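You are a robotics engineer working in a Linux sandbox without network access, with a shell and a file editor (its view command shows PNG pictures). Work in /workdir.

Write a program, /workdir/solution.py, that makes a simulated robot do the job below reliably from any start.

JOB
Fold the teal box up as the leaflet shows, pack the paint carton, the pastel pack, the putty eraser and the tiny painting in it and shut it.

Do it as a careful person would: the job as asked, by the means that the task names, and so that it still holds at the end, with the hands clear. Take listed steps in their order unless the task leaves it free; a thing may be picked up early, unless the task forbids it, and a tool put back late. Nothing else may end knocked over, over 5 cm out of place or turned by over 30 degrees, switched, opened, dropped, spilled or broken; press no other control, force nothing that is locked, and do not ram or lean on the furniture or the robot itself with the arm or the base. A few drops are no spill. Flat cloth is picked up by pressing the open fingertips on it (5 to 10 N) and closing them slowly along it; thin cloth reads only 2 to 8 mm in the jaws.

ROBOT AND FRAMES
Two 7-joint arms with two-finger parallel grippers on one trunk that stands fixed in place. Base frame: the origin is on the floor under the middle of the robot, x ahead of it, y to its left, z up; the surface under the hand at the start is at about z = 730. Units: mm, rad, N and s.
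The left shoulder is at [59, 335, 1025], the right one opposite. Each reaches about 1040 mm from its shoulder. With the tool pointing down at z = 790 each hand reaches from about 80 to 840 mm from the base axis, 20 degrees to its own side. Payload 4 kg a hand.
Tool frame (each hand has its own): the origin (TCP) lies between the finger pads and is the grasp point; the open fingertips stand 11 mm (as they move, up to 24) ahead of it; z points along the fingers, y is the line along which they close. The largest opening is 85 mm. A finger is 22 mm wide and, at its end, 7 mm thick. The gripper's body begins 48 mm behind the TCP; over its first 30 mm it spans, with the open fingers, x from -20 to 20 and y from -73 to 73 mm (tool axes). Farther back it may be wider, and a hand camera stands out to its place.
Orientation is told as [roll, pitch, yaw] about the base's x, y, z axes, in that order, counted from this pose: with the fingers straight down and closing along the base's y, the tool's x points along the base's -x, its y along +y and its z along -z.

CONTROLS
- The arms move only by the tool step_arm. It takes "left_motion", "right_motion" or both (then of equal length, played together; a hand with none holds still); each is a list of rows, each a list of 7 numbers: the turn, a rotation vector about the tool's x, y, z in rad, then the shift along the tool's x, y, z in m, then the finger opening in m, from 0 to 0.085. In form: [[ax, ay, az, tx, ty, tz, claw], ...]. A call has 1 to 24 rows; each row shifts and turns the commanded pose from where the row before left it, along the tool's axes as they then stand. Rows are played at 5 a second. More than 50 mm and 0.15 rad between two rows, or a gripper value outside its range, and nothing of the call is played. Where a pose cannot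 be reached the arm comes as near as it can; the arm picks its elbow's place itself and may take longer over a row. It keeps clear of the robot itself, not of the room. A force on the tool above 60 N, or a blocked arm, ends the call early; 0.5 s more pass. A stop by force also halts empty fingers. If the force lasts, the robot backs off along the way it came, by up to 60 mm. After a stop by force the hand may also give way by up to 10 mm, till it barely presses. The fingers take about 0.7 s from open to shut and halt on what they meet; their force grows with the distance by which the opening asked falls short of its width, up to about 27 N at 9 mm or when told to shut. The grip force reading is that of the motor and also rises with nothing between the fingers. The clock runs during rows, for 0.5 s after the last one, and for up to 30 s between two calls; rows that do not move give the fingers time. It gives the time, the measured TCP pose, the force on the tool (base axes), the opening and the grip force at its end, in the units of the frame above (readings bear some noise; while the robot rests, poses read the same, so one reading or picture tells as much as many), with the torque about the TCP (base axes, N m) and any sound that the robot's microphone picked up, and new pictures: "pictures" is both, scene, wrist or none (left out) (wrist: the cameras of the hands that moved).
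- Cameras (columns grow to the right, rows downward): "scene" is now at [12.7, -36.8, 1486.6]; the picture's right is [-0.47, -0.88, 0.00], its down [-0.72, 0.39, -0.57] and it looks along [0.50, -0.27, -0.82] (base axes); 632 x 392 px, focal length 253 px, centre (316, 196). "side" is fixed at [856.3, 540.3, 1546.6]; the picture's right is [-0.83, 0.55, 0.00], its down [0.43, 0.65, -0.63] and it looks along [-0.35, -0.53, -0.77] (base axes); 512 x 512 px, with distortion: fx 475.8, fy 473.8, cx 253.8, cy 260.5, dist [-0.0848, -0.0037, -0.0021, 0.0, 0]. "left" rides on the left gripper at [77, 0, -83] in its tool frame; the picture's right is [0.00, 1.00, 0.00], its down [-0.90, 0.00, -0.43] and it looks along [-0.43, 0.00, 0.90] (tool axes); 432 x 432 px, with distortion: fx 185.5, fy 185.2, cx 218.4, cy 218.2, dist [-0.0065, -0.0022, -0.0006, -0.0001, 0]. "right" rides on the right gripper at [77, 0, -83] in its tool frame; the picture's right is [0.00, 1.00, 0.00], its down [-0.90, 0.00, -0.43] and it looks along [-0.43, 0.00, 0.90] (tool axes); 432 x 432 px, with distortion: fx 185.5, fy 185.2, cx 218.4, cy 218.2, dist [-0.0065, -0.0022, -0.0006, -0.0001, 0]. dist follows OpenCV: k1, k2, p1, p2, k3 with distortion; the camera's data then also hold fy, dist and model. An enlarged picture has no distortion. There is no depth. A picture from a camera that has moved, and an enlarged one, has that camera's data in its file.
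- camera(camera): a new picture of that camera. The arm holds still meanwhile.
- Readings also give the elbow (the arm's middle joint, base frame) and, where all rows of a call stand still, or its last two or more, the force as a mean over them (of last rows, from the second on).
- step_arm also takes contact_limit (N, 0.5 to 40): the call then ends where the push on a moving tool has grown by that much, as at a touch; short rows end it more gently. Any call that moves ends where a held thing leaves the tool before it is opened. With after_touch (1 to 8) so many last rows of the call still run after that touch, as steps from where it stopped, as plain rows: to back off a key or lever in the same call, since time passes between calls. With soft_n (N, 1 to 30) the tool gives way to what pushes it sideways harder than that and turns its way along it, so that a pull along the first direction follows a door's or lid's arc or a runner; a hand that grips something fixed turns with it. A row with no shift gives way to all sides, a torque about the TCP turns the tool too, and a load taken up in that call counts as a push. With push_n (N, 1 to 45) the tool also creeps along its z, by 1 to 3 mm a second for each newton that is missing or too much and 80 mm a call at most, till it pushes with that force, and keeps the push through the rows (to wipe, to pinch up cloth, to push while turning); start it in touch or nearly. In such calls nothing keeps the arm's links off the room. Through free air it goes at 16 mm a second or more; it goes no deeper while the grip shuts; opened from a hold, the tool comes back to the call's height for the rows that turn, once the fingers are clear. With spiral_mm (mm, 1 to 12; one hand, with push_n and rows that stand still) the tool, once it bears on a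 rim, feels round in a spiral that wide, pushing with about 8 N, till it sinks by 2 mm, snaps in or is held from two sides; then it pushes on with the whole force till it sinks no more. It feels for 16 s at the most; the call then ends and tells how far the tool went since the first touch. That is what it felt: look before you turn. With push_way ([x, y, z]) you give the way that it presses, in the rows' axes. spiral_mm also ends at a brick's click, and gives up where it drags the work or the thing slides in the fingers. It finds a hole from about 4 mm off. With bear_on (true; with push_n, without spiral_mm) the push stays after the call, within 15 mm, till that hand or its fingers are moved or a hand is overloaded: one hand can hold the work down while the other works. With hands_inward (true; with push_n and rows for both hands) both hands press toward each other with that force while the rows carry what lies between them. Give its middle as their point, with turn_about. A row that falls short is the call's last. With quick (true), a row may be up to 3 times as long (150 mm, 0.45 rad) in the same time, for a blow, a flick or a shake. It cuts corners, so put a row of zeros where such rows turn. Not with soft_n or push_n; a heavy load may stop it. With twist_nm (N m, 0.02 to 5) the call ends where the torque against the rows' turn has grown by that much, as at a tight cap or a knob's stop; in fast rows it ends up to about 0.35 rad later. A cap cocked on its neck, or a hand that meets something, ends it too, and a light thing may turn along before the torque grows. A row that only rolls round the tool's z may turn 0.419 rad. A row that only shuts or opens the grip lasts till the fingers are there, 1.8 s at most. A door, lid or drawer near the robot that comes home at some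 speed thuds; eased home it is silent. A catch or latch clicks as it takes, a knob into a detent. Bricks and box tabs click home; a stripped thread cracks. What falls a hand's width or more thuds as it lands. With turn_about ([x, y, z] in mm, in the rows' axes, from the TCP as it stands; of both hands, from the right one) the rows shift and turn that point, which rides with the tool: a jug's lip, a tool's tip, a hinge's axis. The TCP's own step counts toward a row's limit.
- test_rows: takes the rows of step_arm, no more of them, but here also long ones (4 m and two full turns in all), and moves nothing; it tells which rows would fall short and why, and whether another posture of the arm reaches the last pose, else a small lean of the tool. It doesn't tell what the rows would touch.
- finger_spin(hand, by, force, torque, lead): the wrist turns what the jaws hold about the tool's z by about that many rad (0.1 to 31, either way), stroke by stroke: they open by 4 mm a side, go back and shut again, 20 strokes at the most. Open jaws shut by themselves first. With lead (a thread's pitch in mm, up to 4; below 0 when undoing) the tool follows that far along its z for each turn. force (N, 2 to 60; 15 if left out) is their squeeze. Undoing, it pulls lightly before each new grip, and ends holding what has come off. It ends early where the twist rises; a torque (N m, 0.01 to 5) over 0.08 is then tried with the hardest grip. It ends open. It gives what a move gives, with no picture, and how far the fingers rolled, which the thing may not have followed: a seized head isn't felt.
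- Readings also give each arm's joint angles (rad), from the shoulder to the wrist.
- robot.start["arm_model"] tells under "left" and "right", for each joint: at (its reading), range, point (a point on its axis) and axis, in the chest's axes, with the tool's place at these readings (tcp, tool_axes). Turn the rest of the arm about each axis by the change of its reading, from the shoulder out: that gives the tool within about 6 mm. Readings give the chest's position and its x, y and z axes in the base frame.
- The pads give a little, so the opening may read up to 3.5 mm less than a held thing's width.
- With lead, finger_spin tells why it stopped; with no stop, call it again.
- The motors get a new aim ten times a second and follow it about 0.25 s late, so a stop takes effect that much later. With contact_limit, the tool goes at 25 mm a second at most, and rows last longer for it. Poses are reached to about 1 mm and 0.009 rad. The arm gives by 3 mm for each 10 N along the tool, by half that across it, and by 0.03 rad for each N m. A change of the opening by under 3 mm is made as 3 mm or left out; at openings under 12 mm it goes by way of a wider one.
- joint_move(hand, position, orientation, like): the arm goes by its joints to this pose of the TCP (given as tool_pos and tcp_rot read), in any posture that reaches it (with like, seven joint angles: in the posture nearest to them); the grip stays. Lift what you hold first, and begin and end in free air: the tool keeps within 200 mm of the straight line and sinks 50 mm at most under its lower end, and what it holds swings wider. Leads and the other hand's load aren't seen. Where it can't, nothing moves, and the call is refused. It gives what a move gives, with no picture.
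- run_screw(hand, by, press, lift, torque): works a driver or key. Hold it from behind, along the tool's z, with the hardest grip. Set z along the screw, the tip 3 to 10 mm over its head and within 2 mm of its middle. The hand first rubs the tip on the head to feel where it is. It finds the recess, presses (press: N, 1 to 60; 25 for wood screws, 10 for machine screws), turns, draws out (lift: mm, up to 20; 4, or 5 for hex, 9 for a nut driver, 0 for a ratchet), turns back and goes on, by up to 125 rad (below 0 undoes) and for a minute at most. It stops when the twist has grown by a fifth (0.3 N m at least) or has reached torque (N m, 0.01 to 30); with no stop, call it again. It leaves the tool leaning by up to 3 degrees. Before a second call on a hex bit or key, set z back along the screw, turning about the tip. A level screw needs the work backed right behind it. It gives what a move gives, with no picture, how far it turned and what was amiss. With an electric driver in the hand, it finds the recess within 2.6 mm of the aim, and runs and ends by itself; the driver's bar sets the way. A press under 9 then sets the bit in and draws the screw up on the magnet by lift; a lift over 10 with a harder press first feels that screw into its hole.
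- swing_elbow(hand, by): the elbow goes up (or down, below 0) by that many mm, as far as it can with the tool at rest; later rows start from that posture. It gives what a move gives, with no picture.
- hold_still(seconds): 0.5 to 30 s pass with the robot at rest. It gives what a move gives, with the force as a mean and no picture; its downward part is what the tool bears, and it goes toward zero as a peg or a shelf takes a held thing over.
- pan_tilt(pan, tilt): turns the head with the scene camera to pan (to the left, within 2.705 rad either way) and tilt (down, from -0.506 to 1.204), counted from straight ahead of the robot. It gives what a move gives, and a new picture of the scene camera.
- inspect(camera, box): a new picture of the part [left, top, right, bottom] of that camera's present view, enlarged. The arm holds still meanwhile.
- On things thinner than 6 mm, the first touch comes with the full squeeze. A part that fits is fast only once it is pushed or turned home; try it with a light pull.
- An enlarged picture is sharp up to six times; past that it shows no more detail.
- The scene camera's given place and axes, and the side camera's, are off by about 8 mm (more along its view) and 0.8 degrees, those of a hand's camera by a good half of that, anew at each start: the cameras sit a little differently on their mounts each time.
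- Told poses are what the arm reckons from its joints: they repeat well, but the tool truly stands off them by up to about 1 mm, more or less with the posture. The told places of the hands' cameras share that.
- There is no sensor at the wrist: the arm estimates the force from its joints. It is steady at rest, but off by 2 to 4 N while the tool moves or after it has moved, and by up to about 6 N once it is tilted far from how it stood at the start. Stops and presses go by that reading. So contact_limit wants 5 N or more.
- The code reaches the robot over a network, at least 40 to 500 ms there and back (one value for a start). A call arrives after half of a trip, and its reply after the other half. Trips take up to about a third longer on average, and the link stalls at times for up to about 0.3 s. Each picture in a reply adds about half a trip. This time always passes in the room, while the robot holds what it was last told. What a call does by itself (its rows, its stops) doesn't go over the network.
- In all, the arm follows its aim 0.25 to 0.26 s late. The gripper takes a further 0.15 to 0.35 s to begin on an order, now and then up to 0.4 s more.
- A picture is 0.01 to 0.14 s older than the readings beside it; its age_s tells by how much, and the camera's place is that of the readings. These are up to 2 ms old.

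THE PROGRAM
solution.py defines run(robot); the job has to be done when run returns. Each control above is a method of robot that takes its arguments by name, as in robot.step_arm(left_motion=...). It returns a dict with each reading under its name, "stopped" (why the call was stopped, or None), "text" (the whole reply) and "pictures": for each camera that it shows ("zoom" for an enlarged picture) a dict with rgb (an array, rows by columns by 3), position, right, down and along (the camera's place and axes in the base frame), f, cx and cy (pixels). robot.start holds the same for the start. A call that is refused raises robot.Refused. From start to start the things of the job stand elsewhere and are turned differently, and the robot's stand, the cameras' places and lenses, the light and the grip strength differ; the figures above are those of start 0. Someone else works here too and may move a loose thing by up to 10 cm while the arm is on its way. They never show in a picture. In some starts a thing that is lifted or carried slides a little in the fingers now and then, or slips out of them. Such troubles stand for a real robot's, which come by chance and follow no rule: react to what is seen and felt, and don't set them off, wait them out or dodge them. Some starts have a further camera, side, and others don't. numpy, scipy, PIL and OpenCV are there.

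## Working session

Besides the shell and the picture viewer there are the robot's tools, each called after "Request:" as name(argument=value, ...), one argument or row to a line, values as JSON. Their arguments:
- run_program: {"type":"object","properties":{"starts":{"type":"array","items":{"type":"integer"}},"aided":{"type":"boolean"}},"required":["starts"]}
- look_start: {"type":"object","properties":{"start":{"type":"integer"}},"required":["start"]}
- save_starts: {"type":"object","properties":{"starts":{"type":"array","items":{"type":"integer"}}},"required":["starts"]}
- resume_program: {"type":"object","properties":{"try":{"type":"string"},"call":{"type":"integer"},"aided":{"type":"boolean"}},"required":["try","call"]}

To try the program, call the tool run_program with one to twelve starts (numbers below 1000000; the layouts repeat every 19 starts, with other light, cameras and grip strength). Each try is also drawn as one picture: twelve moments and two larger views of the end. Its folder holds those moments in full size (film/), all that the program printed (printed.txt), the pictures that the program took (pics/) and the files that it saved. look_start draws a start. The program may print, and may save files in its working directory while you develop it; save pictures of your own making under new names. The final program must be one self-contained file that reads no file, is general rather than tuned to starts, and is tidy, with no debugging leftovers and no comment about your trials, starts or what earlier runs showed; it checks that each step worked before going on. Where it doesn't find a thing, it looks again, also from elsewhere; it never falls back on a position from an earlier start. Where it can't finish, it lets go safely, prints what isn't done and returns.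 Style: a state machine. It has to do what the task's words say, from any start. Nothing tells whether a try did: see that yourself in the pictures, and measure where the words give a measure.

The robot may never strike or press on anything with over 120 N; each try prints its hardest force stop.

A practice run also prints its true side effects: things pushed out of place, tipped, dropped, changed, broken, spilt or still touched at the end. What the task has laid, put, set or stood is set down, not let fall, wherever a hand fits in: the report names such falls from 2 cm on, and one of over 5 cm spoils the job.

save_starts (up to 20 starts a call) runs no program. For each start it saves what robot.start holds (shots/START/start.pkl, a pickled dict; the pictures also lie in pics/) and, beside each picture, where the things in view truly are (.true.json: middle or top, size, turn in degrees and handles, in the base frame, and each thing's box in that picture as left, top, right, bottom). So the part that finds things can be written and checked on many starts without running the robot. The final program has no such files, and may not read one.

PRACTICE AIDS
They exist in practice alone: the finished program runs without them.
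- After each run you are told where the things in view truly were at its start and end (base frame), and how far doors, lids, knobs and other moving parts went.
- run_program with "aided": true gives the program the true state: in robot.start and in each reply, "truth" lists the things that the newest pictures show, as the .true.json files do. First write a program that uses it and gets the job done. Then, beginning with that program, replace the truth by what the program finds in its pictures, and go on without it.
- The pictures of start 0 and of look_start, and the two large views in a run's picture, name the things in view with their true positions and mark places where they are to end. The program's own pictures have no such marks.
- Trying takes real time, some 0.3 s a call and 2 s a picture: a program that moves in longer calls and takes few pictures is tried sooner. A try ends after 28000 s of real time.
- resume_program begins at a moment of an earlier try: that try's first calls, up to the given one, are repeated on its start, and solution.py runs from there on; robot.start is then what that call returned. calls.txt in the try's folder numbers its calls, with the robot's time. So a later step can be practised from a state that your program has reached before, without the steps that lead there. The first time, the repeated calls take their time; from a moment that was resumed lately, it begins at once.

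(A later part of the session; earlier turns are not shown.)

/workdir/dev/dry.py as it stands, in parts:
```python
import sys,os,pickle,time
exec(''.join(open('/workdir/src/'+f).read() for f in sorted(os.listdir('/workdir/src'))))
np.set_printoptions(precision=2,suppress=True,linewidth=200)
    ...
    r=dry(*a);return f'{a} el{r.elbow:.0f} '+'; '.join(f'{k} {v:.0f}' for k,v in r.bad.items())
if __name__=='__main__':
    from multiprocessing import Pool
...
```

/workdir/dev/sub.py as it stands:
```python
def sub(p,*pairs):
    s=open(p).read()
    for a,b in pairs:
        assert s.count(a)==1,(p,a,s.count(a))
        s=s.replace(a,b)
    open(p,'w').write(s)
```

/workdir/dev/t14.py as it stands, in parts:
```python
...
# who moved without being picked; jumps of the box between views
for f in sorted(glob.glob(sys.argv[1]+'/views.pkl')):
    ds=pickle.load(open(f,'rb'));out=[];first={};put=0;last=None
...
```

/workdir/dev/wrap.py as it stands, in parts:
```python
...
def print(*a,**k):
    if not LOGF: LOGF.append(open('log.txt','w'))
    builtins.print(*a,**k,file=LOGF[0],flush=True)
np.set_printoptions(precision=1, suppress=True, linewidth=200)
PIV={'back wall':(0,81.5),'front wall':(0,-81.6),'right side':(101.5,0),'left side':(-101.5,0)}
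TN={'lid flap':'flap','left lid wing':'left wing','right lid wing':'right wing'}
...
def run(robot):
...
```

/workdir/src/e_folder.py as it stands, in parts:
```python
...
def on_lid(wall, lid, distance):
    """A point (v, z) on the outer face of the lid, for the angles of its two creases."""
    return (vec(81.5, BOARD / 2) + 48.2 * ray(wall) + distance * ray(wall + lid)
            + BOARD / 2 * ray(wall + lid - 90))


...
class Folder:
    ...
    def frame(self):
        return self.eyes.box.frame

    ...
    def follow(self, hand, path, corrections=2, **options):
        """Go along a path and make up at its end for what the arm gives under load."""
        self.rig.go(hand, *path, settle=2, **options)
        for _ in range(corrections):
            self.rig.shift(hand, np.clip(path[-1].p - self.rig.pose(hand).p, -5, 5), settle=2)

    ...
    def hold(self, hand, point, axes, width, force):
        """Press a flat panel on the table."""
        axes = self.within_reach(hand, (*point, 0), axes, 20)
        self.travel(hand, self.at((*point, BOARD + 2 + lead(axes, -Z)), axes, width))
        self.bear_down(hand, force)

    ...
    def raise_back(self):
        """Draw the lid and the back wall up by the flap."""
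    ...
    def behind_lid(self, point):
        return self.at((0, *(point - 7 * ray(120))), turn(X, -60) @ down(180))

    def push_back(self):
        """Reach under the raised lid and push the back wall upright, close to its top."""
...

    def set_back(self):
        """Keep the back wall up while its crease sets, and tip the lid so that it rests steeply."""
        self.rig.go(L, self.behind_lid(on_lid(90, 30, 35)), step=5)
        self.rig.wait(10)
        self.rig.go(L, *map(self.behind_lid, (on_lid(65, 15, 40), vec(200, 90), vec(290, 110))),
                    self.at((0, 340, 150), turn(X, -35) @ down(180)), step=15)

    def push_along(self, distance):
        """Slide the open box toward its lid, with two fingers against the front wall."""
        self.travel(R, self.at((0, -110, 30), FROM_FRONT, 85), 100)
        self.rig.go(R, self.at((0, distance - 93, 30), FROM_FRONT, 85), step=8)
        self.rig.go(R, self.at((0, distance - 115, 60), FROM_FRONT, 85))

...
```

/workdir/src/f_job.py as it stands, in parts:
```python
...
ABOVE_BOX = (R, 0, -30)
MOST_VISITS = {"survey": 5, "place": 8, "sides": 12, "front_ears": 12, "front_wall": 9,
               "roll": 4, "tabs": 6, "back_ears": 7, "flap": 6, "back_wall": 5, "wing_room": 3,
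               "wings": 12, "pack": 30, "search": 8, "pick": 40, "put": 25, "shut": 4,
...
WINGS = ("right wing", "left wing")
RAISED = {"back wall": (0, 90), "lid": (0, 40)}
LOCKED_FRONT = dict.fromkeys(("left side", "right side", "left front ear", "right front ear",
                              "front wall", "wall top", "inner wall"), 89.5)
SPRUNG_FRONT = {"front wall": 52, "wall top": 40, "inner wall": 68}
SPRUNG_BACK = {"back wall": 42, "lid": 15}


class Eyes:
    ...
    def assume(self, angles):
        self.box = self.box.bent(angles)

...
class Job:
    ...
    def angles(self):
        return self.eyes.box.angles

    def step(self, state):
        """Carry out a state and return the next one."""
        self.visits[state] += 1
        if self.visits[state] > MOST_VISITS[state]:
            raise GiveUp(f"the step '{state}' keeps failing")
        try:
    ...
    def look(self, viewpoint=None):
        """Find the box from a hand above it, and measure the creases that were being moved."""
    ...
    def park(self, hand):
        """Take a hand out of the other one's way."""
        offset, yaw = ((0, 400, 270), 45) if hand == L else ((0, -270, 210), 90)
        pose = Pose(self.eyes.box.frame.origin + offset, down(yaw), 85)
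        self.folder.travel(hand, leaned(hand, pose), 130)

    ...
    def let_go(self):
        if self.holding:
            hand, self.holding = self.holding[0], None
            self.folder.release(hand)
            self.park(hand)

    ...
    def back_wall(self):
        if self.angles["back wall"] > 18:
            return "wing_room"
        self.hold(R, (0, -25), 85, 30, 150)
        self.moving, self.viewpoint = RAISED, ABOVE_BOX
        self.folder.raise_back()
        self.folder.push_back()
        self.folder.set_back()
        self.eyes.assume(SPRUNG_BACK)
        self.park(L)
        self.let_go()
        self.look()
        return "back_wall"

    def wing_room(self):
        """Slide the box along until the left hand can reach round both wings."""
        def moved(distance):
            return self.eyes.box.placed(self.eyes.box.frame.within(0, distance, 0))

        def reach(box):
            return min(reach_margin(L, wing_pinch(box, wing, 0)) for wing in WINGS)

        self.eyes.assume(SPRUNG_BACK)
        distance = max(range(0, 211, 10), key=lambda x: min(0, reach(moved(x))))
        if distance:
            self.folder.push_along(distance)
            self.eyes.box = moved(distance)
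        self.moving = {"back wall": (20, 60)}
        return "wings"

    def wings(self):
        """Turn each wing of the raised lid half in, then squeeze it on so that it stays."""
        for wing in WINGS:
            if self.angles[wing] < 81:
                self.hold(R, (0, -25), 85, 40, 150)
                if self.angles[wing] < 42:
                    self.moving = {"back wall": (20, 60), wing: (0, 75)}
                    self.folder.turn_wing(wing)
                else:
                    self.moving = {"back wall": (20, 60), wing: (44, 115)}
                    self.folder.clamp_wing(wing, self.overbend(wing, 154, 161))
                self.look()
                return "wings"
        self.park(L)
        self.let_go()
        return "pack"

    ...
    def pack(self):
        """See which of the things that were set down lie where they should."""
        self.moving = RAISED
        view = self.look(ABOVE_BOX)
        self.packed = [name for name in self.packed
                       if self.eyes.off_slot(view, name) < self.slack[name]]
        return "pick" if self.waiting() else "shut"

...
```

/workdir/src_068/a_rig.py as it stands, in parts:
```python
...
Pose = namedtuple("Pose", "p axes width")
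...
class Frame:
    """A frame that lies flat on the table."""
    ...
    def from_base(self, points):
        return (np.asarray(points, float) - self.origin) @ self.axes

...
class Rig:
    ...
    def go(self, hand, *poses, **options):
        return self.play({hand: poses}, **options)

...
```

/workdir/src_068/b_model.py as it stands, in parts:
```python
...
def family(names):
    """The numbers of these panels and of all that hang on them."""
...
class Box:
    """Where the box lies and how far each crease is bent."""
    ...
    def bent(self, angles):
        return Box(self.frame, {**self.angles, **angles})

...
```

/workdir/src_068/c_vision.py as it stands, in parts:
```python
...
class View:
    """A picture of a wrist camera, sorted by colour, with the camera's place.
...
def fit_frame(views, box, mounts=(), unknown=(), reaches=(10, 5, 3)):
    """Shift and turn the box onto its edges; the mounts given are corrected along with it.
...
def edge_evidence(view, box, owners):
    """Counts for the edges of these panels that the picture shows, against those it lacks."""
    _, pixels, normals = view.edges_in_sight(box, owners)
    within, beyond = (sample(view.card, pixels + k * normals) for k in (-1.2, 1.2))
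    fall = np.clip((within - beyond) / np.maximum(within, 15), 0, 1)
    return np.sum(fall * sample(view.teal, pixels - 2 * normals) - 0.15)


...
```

View /workdir/runs/079_start152/film.png

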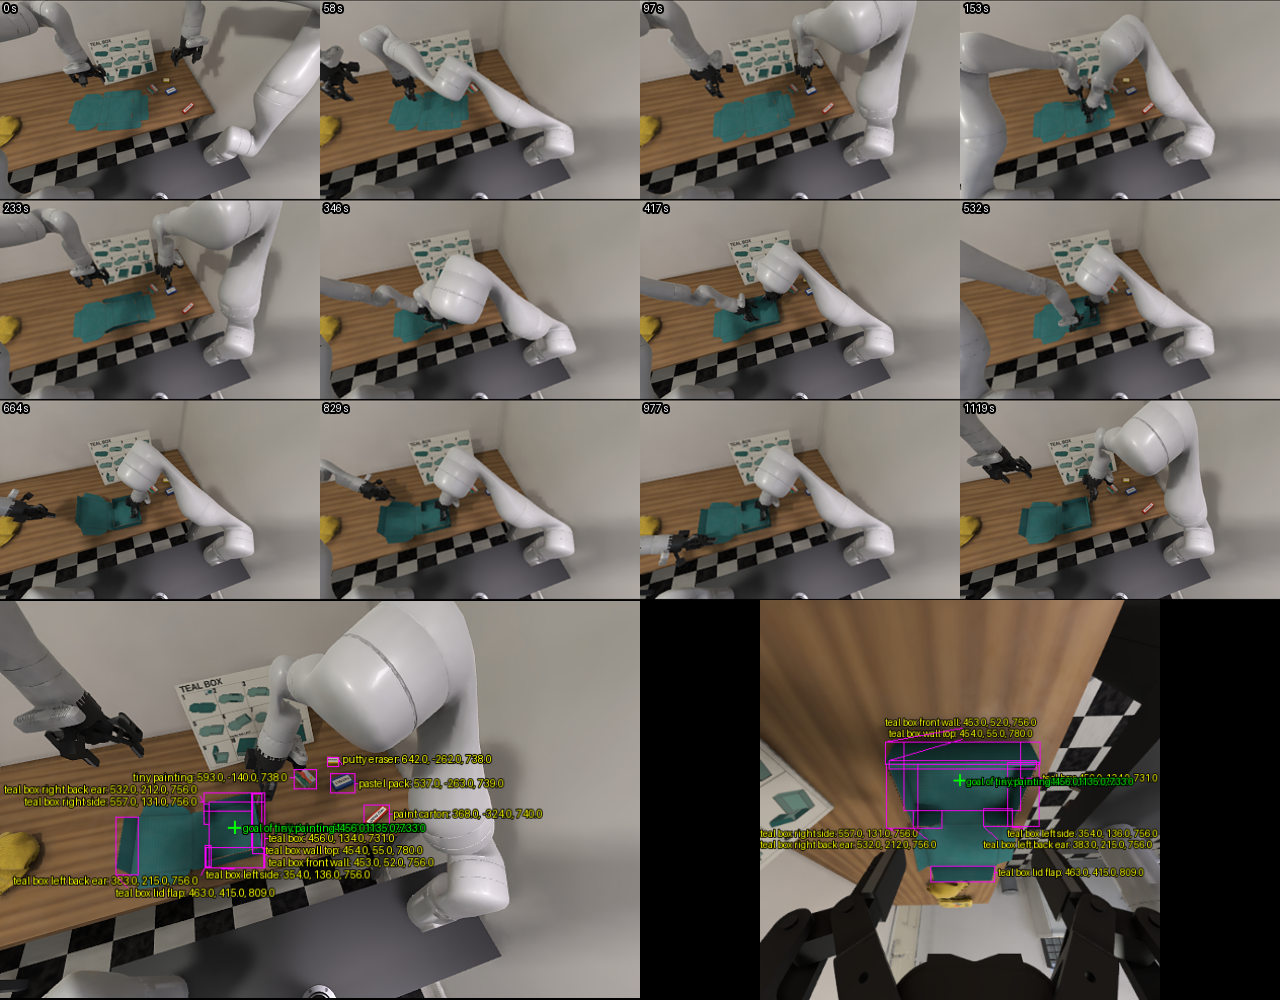

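```bash
cd /workdir; for s in 154 156 157 158 163; do echo "#### $s"; sed -n '/ push_back #/,/== pack/p' runs/079_start$s/log.txt | awk '/== pack/{exit}1' | grep -v '^==' | sed -e 's/| r \[[^|]*|//' | cut -c1-170; done
```

```text
#### 154
    push_back #282 l [-0.1 84.1 58.2] F[-2.1  3.2  5.2] w0 el484  BW=90 RBE=90 LBE=90 LID=5 [-0.4  1.3]
     set_back #286 l [  0.4 340.2 149.2] F[-0.8  1.6 -0.4] w0 el437  BW=44 RBE=88 LBE=87 [-0.4  0.9]
  #293 sh 0.82 mv [-1.2 -0.2] err [ 0.5 -0.4] -0.1 | LID=11 | BW 40/44? LID 16/11
   push_along #297 l [  3.4 399.9 259.6] F[-1.6  1.2 -0.6] w85 el368  
  #300 sh 0.80 mv [ 0.4 -1.6] err [ 0.1 -2. ] 0.1 |  | BW 38/44?
  #304 sh 0.73 mv [1.2 1.3] err [ 1.3 -1. ] -0.3 | BW=42 |
  come_to_wing #307 l [125.6 185.2 119. ] F[-2.8  1.   0.3] w45 el470  q -0.40 0.97 -0.03 1.14 -0.41 1.59 0.60
   leave_wing #313 l [127.3 201.9 249.4] F[0.6 0.4 0.2] w40 el375  q -0.22 0.44 -0.14 1.44 0.07 1.26 1.10
  #315 FAIL sh 0.51 mv [0. 0.] err [ 0.7 -1.4] 0.0 | BW=40 | BW 36/40 RWg 52/0?
  come_to_wing #318 l [143.1 182.  114.8] F[-1.4  0.1  2.9] w40 el492  q -0.51 0.87 -0.10 1.37 -0.51 1.31 0.69
   leave_wing #324 l [130.2 221.6 250.3] F[-0.5  1.4  0.5] w62 el363  q -0.15 0.45 0.04 1.43 -0.03 1.26 0.36
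  #327 sh 0.60 mv [-0.5  0.1] err [ 0.8 -1.3] 0.2 | BW=42 | BW 38/42 RWg 87/0?
  come_to_wing #329 l [-123.9  185.9  120. ] F[-1.   0.9  0.5] w45 el720  q -1.91 1.46 -1.78 2.40 0.92 1.06 2.62
   leave_wing #335 l [-122.4  195.2  252.2] F[ 0.2 -0.1 -0.3] w40 el613  q -1.94 0.84 -2.01 2.14 0.42 1.21 1.82
  #337 sh 0.62 mv [0.7 0.7] err [ 1.5 -1. ] 0.1 |  | BW 38/42 LWg 56/0?
  come_to_wing #339 l [-142.3  179.2  117.1] F[ 0.5 -0.   2.5] w40 el743  q -1.71 1.50 -1.82 2.28 0.85 1.30 2.56
   leave_wing #345 l [-125.3  206.3  250.3] F[-1.6 -1.7 -0.5] w63 el719  q -1.85 1.35 -2.15 2.14 0.61 1.37 2.57
  #347 sh 0.64 mv [ 0.3 -2.5] err [ 1. -3.] 0.2 |  | BW 38/43 LWg 88/0?
#### 156
    push_back #275 l [ 0.7 83.7 59. ] F[1.2 4.6 5.3] w0 el597  BW=82 LID=27 [-0.5 -2.2]
     set_back #279 l [ -0.  340.9 149.7] F[ 1.3  0.8 -0.1] w0 el565  BW=44 [-0.5 -2.3]
  #286 sh 0.77 mv [-0.1 -4. ] err [ 1.3 -1.7] -0.1 | LID=16 | BW 43/44? LID 16/16
  #289 sh 0.74 mv [-0.7 -0.7] err [ 0.6 -2.5] 0.4 |  | BW 44/44?
  #293 sh 0.69 mv [0.7 0.2] err [ 1.2 -2.4] 0.6 |  |
  come_to_wing #296 l [123.5 173.6 129.6] F[2.6 0.5 0. ] w45 el460  q -0.34 1.12 -0.43 0.78 -0.11 1.66 0.17
   leave_wing #302 l [125.4 181.7 252.2] F[ 1.4 -0.1 -1.8] w40 el386  q -0.19 0.69 -0.49 1.07 0.30 1.45 0.81
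  #304 sh 0.67 mv [-1.4  2.2] err [ 0.4 -0.8] 0.5 |  | BW 42/44 RWg 50/0?
  come_to_wing #307 l [142.5 171.2 122.7] F[1.3 0.6 0.6] w40 el490  q -0.46 0.98 -0.46 1.13 -0.20 1.25 0.25
   leave_wing #313 l [130.  205.3 250.6] F[ 1.  -0.6 -1.2] w62 el372  q -0.14 0.67 -0.28 1.09 0.17 1.41 0.04
  #316 sh 0.66 mv [0.1 0.2] err [ 0.5 -0.3] 0.7 | BW=42 | BW 41/42 RWg 84/0?
  come_to_wing #318 l [-123.7  178.7  124.7] F[1.4 1.2 0.7] w45 el686  q -1.51 1.02 -1.47 2.40 0.88 0.50 2.53
   leave_wing #324 l [-122.1  182.9  251.4] F[1.4 0.7 0. ] w40 el524  q -1.60 0.50 -1.72 2.06 0.21 0.96 1.88
  #326 sh 0.60 mv [-0.4 -1.1] err [ 0.1 -1.4] 0.7 | BW=44 | BW 41/44 LWg 60/0?
  come_to_wing #328 l [-141.7  174.   121.5] F[1.  0.8 0.7] w40 el701  q -1.38 1.12 -1.52 2.23 0.74 0.84 2.60
   leave_wing #334 l [-124.   197.4  249.3] F[1.1 0.9 0. ] w62 el681  q -1.62 1.01 -1.91 2.15 0.55 0.98 2.59
  #336 sh 0.61 mv [ 1.1 -0.4] err [ 0.2 -1.6] 0.7 |  | BW 43/43 LWg 94/0?
#### 157
    push_back #277 l [-1.3 83.1 58.2] F[3.1 4.3 2.7] w0 el521  LBE=89 BW=83 LID=26 RBE=89 [ 1.  -2.9]
     set_back #281 l [  0.2 340.2 149.3] F[ 1.6  1.6 -0.3] w0 el517  LBE=87 BW=45 RBE=87 [ 0.9 -2.7]
  #288 sh 0.82 mv [ 0.1 -4.5] err [ 0.5 -1.5] -0.2 | LID=16 | BW 44/45? LID 15/16
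  #291 sh 0.73 mv [-0.6 -0.8] err [ 0.2 -2.3] -0.5 |  | BW 43/45?
  #295 sh 0.60 mv [0.3 0.2] err [-0.1 -2.4] -0.1 |  |
  come_to_wing #298 l [124.6 174.4 128.7] F[1.4 2.2 0.9] w45 el404  q -0.17 1.30 -0.30 0.32 -0.24 1.87 0.09
   leave_wing #304 l [126.3 183.4 251.6] F[0.8 0.7 0.3] w40 el330  q 0.02 0.83 -0.25 0.75 0.18 1.57 0.85
  #306 sh 0.65 mv [-0.5  2.3] err [-1.2 -0.3] 0.5 |  | BW 42/45 RWg 52/0?
  come_to_wing #309 l [142.6 170.2 124.3] F[ 1.7  2.8 -1.6] w40 el434  q -0.27 1.06 -0.31 0.87 -0.30 1.36 0.20
   leave_wing #317 l [129.8 203.7 249.8] F[0.3 1.  1.3] w62 el324  q 0.04 0.82 -0.09 0.76 0.07 1.56 0.04
  #320 sh 0.62 mv [ 0.5 -1. ] err [-0.1 -1.5] 0.2 |  | BW 44/44 RWg 86/0?
  come_to_wing #322 l [-124.1  175.2  129.1] F[ 1.3  0.5 -0.1] w45 el610  q -1.17 0.81 -1.27 2.30 0.68 0.33 2.56
   leave_wing #328 l [-122.1  174.7  251.4] F[ 1.6  0.5 -0.3] w40 el435  q -1.07 0.29 -1.22 1.94 -0.00 0.92 1.98
  #330 sh 0.62 mv [-0.2  0.3] err [-0.3 -1.2] -0.1 |  | BW 44/45 LWg 57/0?
  come_to_wing #332 l [-143.1  167.7  125.9] F[ 1.7  1.5 -0.6] w40 el633  q -1.10 0.94 -1.34 2.13 0.57 0.69 2.64
   leave_wing #339 l [-125.5  188.9  249.6] F[ 1.6  0.8 -1.3] w62 el624  q -1.39 0.80 -1.71 2.07 0.45 0.81 2.62
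  #341 sh 0.58 mv [ 0.3 -0.9] err [-1.  -2.1] -0.1 |  | BW 44/45 LWg 92/0?
#### 158
    push_back #280 l [ 0.1 81.9 58.3] F[0.6 4.  3.4] w0 el626  BW=89 LID=4 LBE=90 [ 0.  -3.2]
     set_back #284 l [ -0.6 339.6 148.9] F[ 2.4 -1.7  0.8] w0 el596  BW=44 LBE=87 [ 0.1 -3.1]
  #291 sh 0.80 mv [ 0.4 -4.9] err [ 1.  -0.9] 0.1 | LID=6 | BW 38/44? LID 16/6
  #294 sh 0.76 mv [-0.9 -1.1] err [ 0.6 -2. ] -0.5 |  | BW 36/44?
  #298 sh 0.65 mv [0.4 0.5] err [ 0.4 -2.1] 0.0 |  |
  come_to_wing #301 l [123.6 191.8 116.4] F[ 2.1 -0.3  1.4] w45 el494  q -0.43 1.16 -0.57 0.88 -0.02 1.68 0.34
   leave_wing #307 l [126.1 211.1 252. ] F[ 0.7 -0.1  0.8] w40 el427  q -0.38 0.63 -0.73 1.27 0.42 1.39 0.88
  #309 sh 0.63 mv [-0.1 -0.3] err [ 0.3 -2.4] -0.1 | BW=42 | BW 34/42 RWg 48/0?
  come_to_wing #312 l [143.  188.1 109. ] F[ 1.1 -1.9  1.7] w40 el540  q -0.58 1.09 -0.67 1.14 -0.07 1.35 0.38
   leave_wing #318 l [129.6 232.  250.9] F[0.9 0.3 1.7] w62 el411  q -0.32 0.61 -0.54 1.25 0.30 1.36 0.17
  #321 sh 0.63 mv [-0.2  1.3] err [ 0.4 -1.1] -0.0 |  | BW 32/40 RWg 86/0?
  come_to_wing #323 l [-123.   197.   107.9] F[ 2.  -1.2  2.8] w45 el748  q -1.65 1.63 -1.76 2.20 0.94 1.21 2.73
   leave_wing #329 l [-122.1  213.8  249.8] F[ 0.8 -1.9 -0.6] w40 el680  q -1.61 1.00 -1.87 1.97 0.50 1.31 1.86
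  #331 sh 0.60 mv [ 0.9 -0.3] err [ 0.9 -1.7] 0.3 | BW=39 | BW 30/39 LWg 49/0?
  come_to_wing #333 l [-142.8  195.4  101.6] F[ 2.5 -0.4  0.2] w40 el747  q -1.49 1.71 -1.80 2.03 0.86 1.49 2.73
   leave_wing #339 l [-124.7  231.6  250.1] F[ 1.8 -0.8  0.4] w62 el749  q -1.57 1.50 -2.08 1.92 0.65 1.50 2.67
  #341 sh 0.65 mv [0.2 1.5] err [ 0.7 -0.1] 0.1 |  | BW 30/39 LWg 86/0?
#### 163
    push_back #270 l [-0.5 82.8 58.6] F[ 2.8 -2.1  1.1] w0 el633  RBE=90 BW=90 LID=4 LBE=90 [ 0.7 -1.4]
     set_back #274 l [  1.1 339.5 148.4] F[ 2.  -2.6  1.5] w0 el526  RBE=87 BW=44 LBE=87 [ 0.6 -1.7]
  #281 sh 0.80 mv [ 0.5 -3.3] err [ 0.1 -1.5] 0.1 | LID=8 | BW 38/44? LID 18/8
   push_along #285 l [ -7.3 403.6 260.3] F[ 0.2 -1.6  0.7] w85 el402  
  #288 sh 0.80 mv [-2.6 -1.8] err [-1.  -1.3] 0.5 |  | BW 33/44?
  #292 sh 0.61 mv [0.1 1.6] err [-0.9 -0.3] -0.2 | BW=40 |
  come_to_wing #295 l [124.7 195.3 108.8] F[ 2.2 -3.1  1.4] w45 el564  q -0.69 1.03 -0.43 1.23 -0.16 1.53 0.53
   leave_wing #301 l [126.5 221.5 250.4] F[ 1.2 -1.3  0.9] w40 el441  q -0.66 0.43 -0.65 1.55 0.27 1.25 0.99
  #303 sh 0.58 mv [0.2 0.1] err [-0.8 -0.5] 0.2 | BW=38 | BW 32/38 RWg 48/0?
  come_to_wing #306 l [144.2 189.3 106.9] F[ 2.6 -2.7  0.2] w40 el596  q -0.86 0.96 -0.57 1.44 -0.20 1.23 0.56
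   leave_wing #313 l [130.1 236.1 250. ] F[-0.5 -1.   0.4] w62 el423  q -0.56 0.41 -0.45 1.54 0.18 1.23 0.27
  #316 sh 0.63 mv [-0.4  0.5] err [-0.8 -0. ] 0.3 |  | BW 34/39 RWg 88/0?
  come_to_wing #318 l [-125.   193.4  112. ] F[ 2.1 -2.9  1.7] w45 el698  q -2.03 1.73 -1.90 2.33 0.89 1.38 2.69
   leave_wing #324 l [-123.   208.3  252.1] F[ 0.8 -2.5 -0.3] w40 el651  q -2.02 1.05 -2.06 2.11 0.46 1.39 1.83
  #326 sh 0.63 mv [ 0.2 -1.1] err [-0.4 -1.3] 0.6 |  | BW 32/38 LWg 60/0?
  come_to_wing #328 l [-143.6  189.1  107.4] F[ 1.6 -2.7  2.6] w40 el725  q -1.83 1.78 -1.96 2.24 0.84 1.61 2.57
   leave_wing #334 l [-125.4  222.7  250.3] F[ 3.3 -4.4  0.9] w62 el721  q -1.91 1.55 -2.25 2.08 0.59 1.59 2.56
  #336 sh 0.69 mv [ 1.4 -2.5] err [-0.2 -3.8] -0.2 | BW=40 | BW 32/40 LWg 80/0?
  come_to_wing #338 l [-143.8  188.9  107.5] F[ 1.8 -3.7  0.7] w40 el728  q -1.82 1.76 -1.93 2.23 0.84 1.58 2.61
   leave_wing #344 l [-125.5  222.3  249.8] F[ 2.4 -3.5 -0.8] w63 el722  q -1.90 1.53 -2.22 2.07 0.58 1.57 2.60
  #346 sh 0.63 mv [-0.3  1.9] err [-0.5 -2. ] -0.2 |  | BW 32/40 LWg 88/0?
```

```bash
cd /workdir; ls dev; cat > dev/bw2.py <<'E'
import sys,os,pickle,time,glob
exec(''.join(open('/workdir/src/'+f).read() for f in sorted(os.listdir('/workdir/src'))))
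np.set_printoptions(precision=1,suppress=True,linewidth=200)
def load(run):
    casts={L:np.zeros(2),R:np.zeros(2)}
    for e in pickle.load(open(run+'/views.pkl','rb')):
        cam=dict(e['cam']);cam['rgb']=cv2.imdecode(cam['rgb'],1)
        if e['state'] in('survey',) and casts[e['hand']].any(): continue
        if e['state'] not in('survey','back_wall','wings','pack'): continue
        v=View(cam,Pose(*e['tool']),e['mount'],casts[e['hand']])
        if e['state']!='survey': yield e,v
def one(run):
    out=[]
    for e,v in load(run):
        t=e['tang']
        if t.get('back wall',0)<20 or e['true'] is None: continue
        x,y,z,yaw=e['est'];ang={**e['angles']}
        box,sh=fit_frame([v],Box(Frame(x,y,yaw,z),ang),unknown=('back wall',))
        unk=[k for k in e.get('unknown',{}) if 'wing' in k]
        owners=np.setdiff1d(family(['back wall']),family(unk))
        t0=time.time()
        B=np.arange(20,62,2.);S=np.arange(30,80,1.)
        ev=np.array([[edge_evidence(v,box.bent({'back wall':b,'lid':s-b}),owners) if -6<=s-b<=34 else -99 for s in S] for b in B])
        i,j=np.unravel_index(ev.argmax(),ev.shape)
        k=list(B).index(44)
        tf=Frame(*e['true'][:2],e['true'][3],730)
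        out.append(f"{run[-3:]} #{e['call']} {e['hand'][0]} {e['state']:9s} true {t['back wall']:.0f}/{t.get('lid',0):.0f} FL {ang['flap']:.0f}/{t['flap']:.0f} best {B[i]:.0f}/{S[j]-B[i]:.0f} ev {ev.max():.0f} | at44 lid {S[ev[k].argmax()]-44:.0f} ev {ev[k].max():.0f} | ferr {tf.from_base(box.frame.origin)[:2]} ridge {ev.max(1)[::2].round().astype(int)} {time.time()-t0:.0f}s")
        if len(out)>=int(os.environ.get('N',4)): break
    return '\n'.join(out)
if __name__=='__main__':
    from multiprocessing import Pool
    with Pool(2) as p:
        for l in p.imap(one,sys.argv[1:]): print(l,flush=True)
E
OMP_NUM_THREADS=1 python3 dev/bw2.py runs/079_start15[2-8] runs/079_start163
```

```text
dry.py
dry2.py
e1.py
e10.py
e11.py
e12.py
e13.py
e14.py
e15.py
e16.py
e17.py
e18.py
e2.py
e3.py
e4.py
e5.py
e6.py
e7.py
e8.py
e9.py
kin.py
lib0.py
lib1.py
lib2.py
lib2_ok.py
sub.py
t1.py
t10.py
t11.py
t12.py
t13.py
t14.py
t15.py
t16.py
t17.py
t18.py
t19.py
t2.py
t3.py
t4.py
t5.py
t6.py
t7.py
t8.py
t9.py
vt.py
w1.py
wrap.py
x1.py
x2.py
x3.py
x4.py
x5.py
y1.py
z1.py
z2.py
z3.py
z4.py
z5.py
z6.py
152 #283 r back_wall true 43/0 FL 44/47 best 34/15 ev 17 | at44 lid -6 ev 12 | ferr [ 0.4 -2.1] ridge [10 14 16 17 17 15 12 -2 -3 -3 -3] 2s
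152 #289 l wings     true 43/-0 FL 44/47 best 42/-1 ev 71 | at44 lid -3 ev 68 | ferr [-0.8 -0.4] ridge [ 22  29  40  49  59  69  68   4  -8  -9 -11] 2s
152 #293 l wings     true 41/-0 FL 44/47 best 40/2 ev 63 | at44 lid -3 ev 55 | ferr [-0.7  0.2] ridge [ 26  28  32  47  52  63  55  20  -7  -9 -11] 2s
152 #304 l wings     true 39/-0 FL 44/47 best 40/-2 ev 49 | at44 lid -6 ev 23 | ferr [-0.4  0.3] ridge [26 29 32 43 45 49 23 -1 -2 -4 -6] 2s
154 #293 r back_wall true 44/11 FL 43/48 best 36/26 ev 17 | at44 lid 6 ev 11 | ferr [ 0.5 -0.4] ridge [ 2  6 11 16 17 15 11  5 -1 -3 -3] 2s
154 #300 l wings     true 44/10 FL 43/48 best 42/11 ev 48 | at44 lid 9 ev 30 | ferr [ 0.1 -2. ] ridge [ -1  21  22  26  43  43  30  16   8   5 -13] 2s
154 #304 l wings     true 42/10 FL 43/48 best 42/11 ev 33 | at44 lid 9 ev 29 | ferr [ 0.7 -1.7] ridge [ -1  17  18  19  30  30  29  29  16   7 -13] 2s
154 #315 l wings     true 40/10 FL 43/48 best 36/15 ev 26 | at44 lid 6 ev 12 | ferr [ 1.5 -1.9] ridge [11 18 25 22 26 10 12 12 10 -5 -7] 2s
156 #286 r back_wall true 44/16 FL 42/48 best 34/32 ev 18 | at44 lid 13 ev 16 | ferr [ 1.3 -1.7] ridge [ 1  4 10 18 18 18 16 12  6 -2 -2] 3s
156 #289 l wings     true 44/16 FL 42/48 best 42/17 ev 55 | at44 lid 15 ev 42 | ferr [ 0.6 -2.5] ridge [-12  -8  27  34  38  49  42  44  40  31  21] 3s
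156 #293 l wings     true 44/16 FL 42/48 best 44/15 ev 57 | at44 lid 15 ev 57 | ferr [ 0.7 -1.7] ridge [-12  -7  28  28  38  47  57  53  25  14   9] 3s
156 #304 l wings     true 44/16 FL 42/48 best 38/19 ev 37 | at44 lid 12 ev 26 | ferr [ 0.4 -0.9] ridge [-7 20 23 21 34 28 26 12 11 12 -2] 2s
157 #288 r back_wall true 45/16 FL 40/48 best 36/31 ev 17 | at44 lid 15 ev 12 | ferr [ 0.5 -1.5] ridge [ 0  3  8 16 17 15 12  8  4 -1 -3] 2s
157 #291 l wings     true 45/16 FL 40/48 best 38/24 ev 44 | at44 lid 14 ev 43 | ferr [ 0.2 -2.2] ridge [-13 -10  18  23  36  39  43  40  17  10   5] 3s
157 #295 l wings     true 44/16 FL 40/48 best 44/14 ev 42 | at44 lid 14 ev 42 | ferr [ 0.2 -1.9] ridge [-14 -11  18  22  28  41  42  24  17  16  11] 3s
157 #306 l wings     true 45/16 FL 40/48 best 38/20 ev 29 | at44 lid 13 ev 21 | ferr [-1.2 -0.3] ridge [-10  -5  12  14  26  27  21  10   5   4   2] 2s
158 #291 r back_wall true 44/6 FL 42/47 best 34/23 ev 19 | at44 lid 3 ev 14 | ferr [ 1.  -0.9] ridge [ 4 12 17 19 19 18 14  9 -3 -2 -3] 3s
158 #294 l wings     true 44/6 FL 42/47 best 42/8 ev 52 | at44 lid 6 ev 32 | ferr [ 0.6 -2. ] ridge [ 15  19  22  29  48  47  32  21   9 -10 -14] 3s
158 #298 l wings     true 43/6 FL 42/47 best 40/10 ev 48 | at44 lid 3 ev 29 | ferr [ 0.2 -2.6] ridge [ 15  17  20  28  46  48  29  20  10 -10 -12] 3s
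158 #309 l wings     true 42/6 FL 42/47 best 36/12 ev 38 | at44 lid 3 ev 19 | ferr [ 0.3 -2.4] ridge [21 22 22 24 38 33 19 15  2 -5 -7] 2s
163 #281 r back_wall true 44/8 FL 42/47 best 34/24 ev 19 | at44 lid 3 ev 14 | ferr [ 0.1 -1.5] ridge [ 3 10 17 19 19 17 14 10 -3 -3 -3] 2s
163 #288 l wings     true 44/7 FL 42/47 best 38/9 ev 47 | at44 lid 2 ev 29 | ferr [-1.  -1.3] ridge [ 11  16  27  41  43  41  29  15  -9 -13 -13] 2s
163 #292 l wings     true 40/7 FL 42/47 best 38/9 ev 53 | at44 lid 2 ev 29 | ferr [-0.9 -1.2] ridge [ 12  17  29  43  46  45  29  14  -9 -13 -15] 2s
163 #303 l wings     true 38/7 FL 42/47 best 32/15 ev 31 | at44 lid 1 ev 14 | ferr [-0.8 -0.5] ridge [ 15  19  23  31  25  20  14   7  -6  -7 -10] 2s
```

```bash
cd /workdir; for s in 157 163; do echo "#### $s"; sed -n '/== pack/,/== shut/p' runs/079_start$s/log.txt | cut -c1-330; done
```

```text
#### 157
== pack #345 t986
  #347 sh 0.85 mv [-0.9 -2.1] err [ 0.4 -1.5] -0.1 | LWg=89 FL=45 | BW 42/45? LID 16/14
== pick #347 t989 <pastel q0.86 e[4.3 0.1] 0> <paint  q0.83 e[ 0.5 -1. ] 0>
== put #352 t1005 (check_grip z40.7 w28.1 g31) [paint  q0.23 off[3.5 1.6] e[-2.2 -1.2] -2] (leave z19.4 w28.1 g31)
== pack #361 t1027
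  #363 sh 0.79 mv [ 0.1 -0.1] err [ 0.6 -1.6] 0.0 | RWg=85 | BW 42/45? LID 16/14 [paint  q0.80 off[2. 1.] e[-2.1 -2.2] 0]
== pick #363 t1032 <pastel q0.86 e[ 1.4 -0.5] 0> (leave z15.3 w30.4 g0)
== pack #371 t1052
  #373 sh 0.80 mv [-0.2 -0.2] err [ 0.3 -1.8] 0.1 |  | BW 43/44? LID 16/14 [paint  q0.81 off[2. 1.] e[-1.8 -2.5] -0]
== pick #373 t1057 <pastel q0.47 MISS>
== search #375 t1063 <pastel q0.89 e[ 1.  -0.1] 0>
== pick #383 t1079 <pastel q0.70 e[ 0.9 -1.1] -0>
== put #388 t1091 (check_grip z40.6 w48.1 g31) [pastel q0.43 off[-0.5 -1. ] e[0.4 0.6] 0] (leave z9.7 w48.1 g31)
== pack #396 t1111
  #398 sh 0.82 mv [-0.1  0.3] err [ 0.2 -1.4] -0.0 |  | BW 42/44? LID 16/14 [paint  q0.80 off[1.5 2.5] e[-1.7 -2.1] -0] [pastel q0.87 off[-0.5 -0. ] e[ 0.6 -0.9] 1]
== pick #398 t1116 <putty  q0.82 e[0.5 0.2] 1>
== put #403 t1130
   STOP 405 stopped in row 5 (right hand): the held thing left the tool; the commanded pose is now the measured one

== pack #405 t1134
  #407 sh 0.79 mv [0.1 0. ] err [ 0.3 -1.4] -0.1 |  | BW 42/44? LID 16/14 [paint  q0.81 off[1.  2.5] e[-1.3 -2. ] -0] [pastel q0.87 off[-0.5 -0. ] e[ 0.6 -0.8] 0]
== pick #407 t1139 <putty  q0.79 e[-0.3  1. ] -0>
== pick #409 t1145 <putty  q0.82 e[-0.1  0.5] 0>
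== put #414 t1156 (check_grip z41.9 w44.7 g31) [putty  q0.54 off[-1.  1.] e[ 1.3 -0.4] -1] (leave z9.3 w44.7 g31)
== pack #422 t1175
  #424 sh 0.84 mv [0.2 0.2] err [ 0.5 -1.7] -0.2 |  | BW 42/44? LID 16/14 [paint  q0.81 off[1.5 2.5] e[-2.  -1.8] -0] [pastel q0.71 off[-4.  -0.1] e[ 3.9 -0.5] 0] [putty  q0.54 off[0.5 2. ] e[ 1.  -2.1] 1]
== pick #424 t1180 <tiny p q0.88 e[0.5 1. ] 0>
== put #429 t1195 (check_grip z42.0 w69.9 g30) [tiny p q0.49 off[-0.5  1. ] e[0.9 0.3] -0] (leave z10.1 w69.9 g31)
== pack #437 t1215
  #439 sh 0.76 mv [ 0.  -0.1] err [ 0.6 -1.7] -0.3 |  | BW 42/44? LID 16/14 [paint  q0.81 off[1.5 2.5] e[-1.9 -1.8] -1] [pastel q0.52 off[-4.5  0.9] e[ 4.5 -1.7] 2] [putty  q0.51 off[-0.1  3. ] e[ 1.5 -3. ] -0] [tiny p q0.64 off[-1.5 -1.5] e[1.  0.2] 5]
== shut #439 t1218
#### 163
== pack #350 t884
  #352 sh 0.86 mv [-0.9 -3.6] err [ 0. -2.] -0.1 | LWg=90 | BW 30/40? LID 14/7
== pick #352 t887 <putty  q0.77 e[-0.5  0.1] -1> <paint  q0.76 e[ 0.5 -0. ] 0>
== put #357 t900 (check_grip z41.5 w28.0 g25) [paint  q0.39 off[1.5 0. ] e[ 0.9 -0.4] -0] (leave z9.8 w28.0 g24)
== pack #365 t917
  #367 sh 0.80 mv [-0.1  0.3] err [-0.1 -1.7] 0.1 | RWg=91 | BW 31/40? LID 14/7 [paint  q0.80 off[1.4 4. ] e[-1.2 -2.8] -0]
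== pick #367 t921 <pastel q0.83 e[-0.2  0.4] 0>
== put #372 t934 (check_grip z41.7 w47.9 g24) [pastel q0.41 off[-0.  1.] e[-0.7 -1.1] -0] (leave z9.4 w47.9 g24)
== pack #380 t950
  #382 sh 0.77 mv [0.2 0.3] err [ 0.1 -1.4] -0.1 |  | BW 30/40? LID 14/7 [paint  q0.76 off[0.9 4.5] e[-1.  -2.1] -1] [pastel q0.84 off[-1.5  2. ] e[1.  0.1] -0]
== pick #382 t953 <putty  q0.72 e[0.1 0.5] -0>
== put #387 t965 (check_grip z40.3 w44.8 g25) [putty  q0.31 off[1.  1.5] e[-0.9 -0.7] -1] (leave z9.3 w44.8 g24)
== pack #395 t981
  #397 sh 0.74 mv [-0.  -0.1] err [ 0.1 -1.5] 0.2 |  | BW 32/40? LID 14/7 [paint  q0.76 off[1.9 4.5] e[-1.7 -2.1] 0] [pastel q0.70 off[-4.5  1.9] e[4.2 0.2] 1] [putty  q0.49 off[-1.1  3.5] e[ 0.8 -3.9] 2]
== pick #397 t985 <tiny p q0.81 e[ 0.8 -1.3] 0> (leave z1.2 w52.1 g0)
== pack #404 t1003
  #406 sh 0.78 mv [-0.2  0.1] err [-0.1 -1.4] 0.2 |  | BW 32/40? LID 14/7 [paint  q0.77 off[1.9 5. ] e[-1.8 -2.8] 0] [pastel q0.69 off[-4.5  1.9] e[4. 0.] 0] [putty  q0.49 off[-0.6  3.5] e[ 0.6 -4. ] 0]
== pick #406 t1008 <tiny p q0.65 e[ 0.  -1.6] -1>
== pick #408 t1014 <tiny p q0.78 e[-0.8 -0.8] -0>
== put #413 t1025 (leave z6.2 w50.0 g25)
== pack #419 t1038
  #421 sh 0.77 mv [ 0.3 -0.1] err [ 0.3 -1.5] -0.2 |  | BW 30/40? LID 14/7 [paint  q0.74 off[1.9 5. ] e[-2.  -2.4] -1] [pastel q0.70 off[-4.5  1.9] e[4.1 0.3] 0] [putty  q0.50 off[-2.1  5.5] e[ 1.7 -5.8] -2]
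== pick #421 t1042 <tiny p q0.74 e[-0.   1.5] 0>
== put #426 t1053 (check_grip z40.6 w70.0 g25) [tiny p q0.53 off[-1. -0.] e[1.  0.5] -0] (leave z9.3 w70.0 g25)
== pack #434 t1068
  #436 sh 0.78 mv [-0.1  0.1] err [ 0.2 -1.4] -0.1 |  | BW 30/40? LID 14/7 [paint  q0.76 off[1.4 4.5] e[-1.6 -2. ] -0] [pastel q0.67 off[-5.1  2.4] e[ 4.5 -0.3] -0] [putty  q0.51 off[-1.5  2. ] e[ 1.  -2.5] 3] [tiny p q0.80 off[ 0.5 -0.5] e[-0.3 -2. ] 1]
== shut #436 t1071
```

```bash
cd /workdir; python3 - <<'E'
exec(open('dev/sub.py').read())
sub('src/e_folder.py',
('''    def set_back(self):
        """Keep the back wall up while its crease sets, and tip the lid so that it rests steeply."""
        self.rig.go(L, self.behind_lid(on_lid(90, 30, 35)), step=5)
''','''    def set_back(self, lid):
        """Keep the back wall upright and the lid tipped by an angle while both creases set."""
        self.follow(L, [self.behind_lid(on_lid(90, lid, 36))], 1, step=5)
'''))
sub('src/f_job.py',
('''RAISED = {"back wall": (0, 90), "lid": (0, 40)}
''','''RAISED = {"lid": (-5, 30), "back wall": (0, 90)}
'''),
('''SPRUNG_BACK = {"back wall": 42, "lid": 15}
''','''SPRUNG_BACK = {"back wall": 43, "lid": 12}
'''),
('''        if self.angles["back wall"] > 18:
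            return "wing_room"
        self.hold(R, (0, -25), 85, 30, 150)
        self.moving, self.viewpoint = RAISED, ABOVE_BOX
        self.folder.raise_back()
        self.folder.push_back()
        self.folder.set_back()
        self.eyes.assume(SPRUNG_BACK)
        self.park(L)
        self.let_go()
        self.look()
        return "back_wall"
''','''        """Raise the back wall and the lid, till the wings stand high enough to be taken."""
        if self.lid_slope > 47:
            return "wing_room"
        self.hold(R, (0, -25), 85, 30, 150)
        self.moving = RAISED
        if self.angles["back wall"] < 18:
            self.folder.raise_back()
        self.folder.push_back()
        self.folder.set_back(28 + 5 * self.visits["back_wall"])
        self.eyes.assume(SPRUNG_BACK)
        self.look()
        return "back_wall"
'''),
('''        self.eyes.assume(SPRUNG_BACK)
        distance = max(range(0, 211, 10), key=lambda x: min(0, reach(moved(x))))
        if distance:
            self.folder.push_along(distance)
            self.eyes.box = moved(distance)
''','''        distance = max(range(0, 211, 10), key=lambda x: min(0, reach(moved(x))))
        self.park(L)
        self.let_go()
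        if distance:
            self.folder.push_along(distance)
            self.eyes.box = moved(distance)
'''),
('''            if self.angles[wing] < 81:
                self.hold(R, (0, -25), 85, 40, 150)
''','''            if self.angles[wing] < 81:
                if self.lid_slope < 38:
                    return "back_wall"
                self.hold(R, (0, -25), 85, 40, 150)
'''),
('''        return self.eyes.box.angles

''','''        return self.eyes.box.angles

    @property
    def lid_slope(self):
        return self.angles["back wall"] + self.angles["lid"]

'''),
('''        self.moving = RAISED
        view = self.look(ABOVE_BOX)
''','''        self.moving = {"back wall": (0, 90)}
        view = self.look(ABOVE_BOX)
'''),
('"back_wall": 5, "wing_room": 3','"back_wall": 6, "wing_room": 4'))
E
grep -n "back wall\": (20, 60)" src/f_job.py; ls runs/079_start152/*back_wall*
```

```text
422:        self.moving = {"back wall": (20, 60)}
433:                    self.moving = {"back wall": (20, 60), wing: (0, 75)}
436:                    self.moving = {"back wall": (20, 60), wing: (44, 115)}
runs/079_start152/snap_0247_back_wall.bin
runs/079_start152/snap_0283_back_wall.bin
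```

```bash
cd /workdir; sed -i 's/"back wall": (20, 60)/"back wall": (0, 60)/' src/f_job.py; python3 - <<'E'
exec(open('dev/sub.py').read())
sub('src/f_job.py',('''        if self.angles["back wall"] < 18:
''','''        if self.lid_slope < 28:
'''))
E
BW=44 python3 dev/dry.py "[(450,60,0),(363,24,0),(406,-19,0),(413,138,-11),(496,131,0),(560,90,0)]" 330
SNAP=runs/079_start152/snap_0247_back_wall.bin ./build.sh dev ""
```

```text
(450, 60, 0) el-240 
(363, 24, 0) el-273 
(406, -19, 0) el-278 
(413, 138, -11) el-235 
(496, 131, 0) el-226 
(560, 90, 0) el-223 
```

Request:
resume_program(
  try="079_start152",
  call=247,
  aided=true,
)

```text
start 152: the program ran to its end; ended at 1126 s after 214 calls; force stops 0; side effects: none; picture: runs/080_start152/film.png
truly, at the start (base frame, mm): teal box middle [501.0, 105.0, 731.0], turned -13.0 degrees; paint carton middle [368.0, -324.0, 740.0], turned 117.0 degrees; teal box inside top [501.0, 107.0, 733.0], turned -13.0 degrees; pastel pack middle [537.0, -263.0, 739.0], turned 101.0 degrees; putty eraser middle [642.0, -262.0, 738.0], turned -108.0 degrees; tiny painting middle [593.0, -140.0, 738.0], turned -158.0 degrees; teal box back wall middle [524.0, 208.0, 731.0], turned to -0.0 degrees (shut 90.0, open 0.0); teal box right back ear middle [646.0, 181.0, 731.0], turned to 0.0 degrees (shut 90.0, open 0.0); teal box left back ear middle [401.0, 235.0, 731.0], turned to 0.0 degrees (shut 90.0, open 0.0); teal box lid middle [546.0, 307.0, 731.0], turned to 0.0 degrees (shut 90.0, open 0.0); teal box right side middle [624.0, 78.0, 731.0], turned to 0.0 degrees (shut 90.0, open 0.0); teal box left side middle [378.0, 132.0, 731.0], turned to 0.0 degrees (shut 90.0, open 0.0); teal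 box front wall middle [478.0, 2.0, 731.0], turned to -0.0 degrees (shut 90.0, open 0.0); teal box right lid wing middle [659.0, 285.0, 731.0], turned to 0.0 degrees (shut 90.0, open 0.0); teal box left lid wing middle [434.0, 335.0, 731.0], turned to 0.0 degrees (shut 90.0, open 0.0); teal box wall top middle [472.0, -25.0, 731.0], turned to -0.0 degrees (shut 90.0, open 0.0)
truly, at the end (base frame, mm): teal box middle [459.0, 152.0, 731.0], turned -5.0 degrees; paint carton middle [403.0, 157.0, 743.0], turned 84.0 degrees; teal box inside top [460.0, 154.0, 733.0], turned -5.0 degrees; pastel pack middle [458.0, 132.0, 742.0], turned 85.0 degrees; putty eraser middle [463.0, 190.0, 741.0], turned 176.0 degrees; tiny painting middle [519.0, 148.0, 741.0], turned -95.0 degrees; teal box wall top middle [453.0, 74.0, 780.0], turned to 86.9 degrees (shut 90.0, open 0.0); teal box front wall middle [453.0, 71.0, 756.0], turned to 89.4 degrees (shut 90.0, open 0.0); teal box inner wall middle [453.0, 78.0, 756.0], turned to 92.7 degrees (shut 90.0, open 0.0); teal box right front ear middle [525.0, 68.0, 756.0], turned to 89.6 degrees (shut 90.0, open 0.0); teal box lid flap middle [454.0, 82.0, 756.0], turned to 85.1 degrees (shut 90.0, open 0.0); teal box left front ear middle [381.0, 80.0, 756.0], turned to 89.6 degrees (shut 90.0, open 0.0); teal box lid middle [460.0, 160.0, 777.0], turned to 94.1 degrees (shut 90.0, open 0.0); teal box right side middle [561.0, 144.0, 756.0], turned to 89.4 degrees (shut 90.0, open 0.0); teal box right lid wing middle [557.0, 149.0, 759.0], turned to 89.7 degrees (shut 90.0, open 0.0); teal box left side middle [358.0, 161.0, 756.0], turned to 89.4 degrees (shut 90.0, open 0.0)
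truly, parts that move: teal box back wall turns from 90 (shut) to 0 (open) degrees: -0 at the start, -0.8 to 90.5 on the way, 87.5 at the end; teal box right back ear turns from 90 (shut) to 0 (open) degrees: 0 at the start, -17.7 to 147.3 on the way, 89.4 at the end; teal box left back ear turns from 90 (shut) to 0 (open) degrees: 0 at the start, -27.9 to 147.6 on the way, 89.4 at the end; teal box lid turns from 90 (shut) to 0 (open) degrees: 0 at the start, -0.5 to 94.1 on the way, 94.1 at the end; teal box right side turns from 90 (shut) to 0 (open) degrees: 0 at the start, 0 to 142.4 on the way, 89.4 at the end; teal box left side turns from 90 (shut) to 0 (open) degrees: 0 at the start, 0 to 146.5 on the way, 89.4 at the end; teal box front wall turns from 90 (shut) to 0 (open) degrees: -0 at the start, -0.1 to 90.6 on the way, 89.4 at the end; teal box right lid wing turns from 90 (shut) to 0 (open) degrees: 0 at the start, -0.4 to 151.1 on the way, 89.7 at the end
END done #461 t1126 BW=88 RBE=89 LBE=89 LID=94 RS=89 LS=89 FW=89 RWg=90 LWg=90 WT=87 FL=85 IW=93 RFE=90 LFE=90 | survey1 place2 sides5 front_ears3 front_wall3 roll1 tabs1 back_ears3 flap2 back_wall2 wing_room1 wings6 pack6 pick6 put5 shut1 | stops 1
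```

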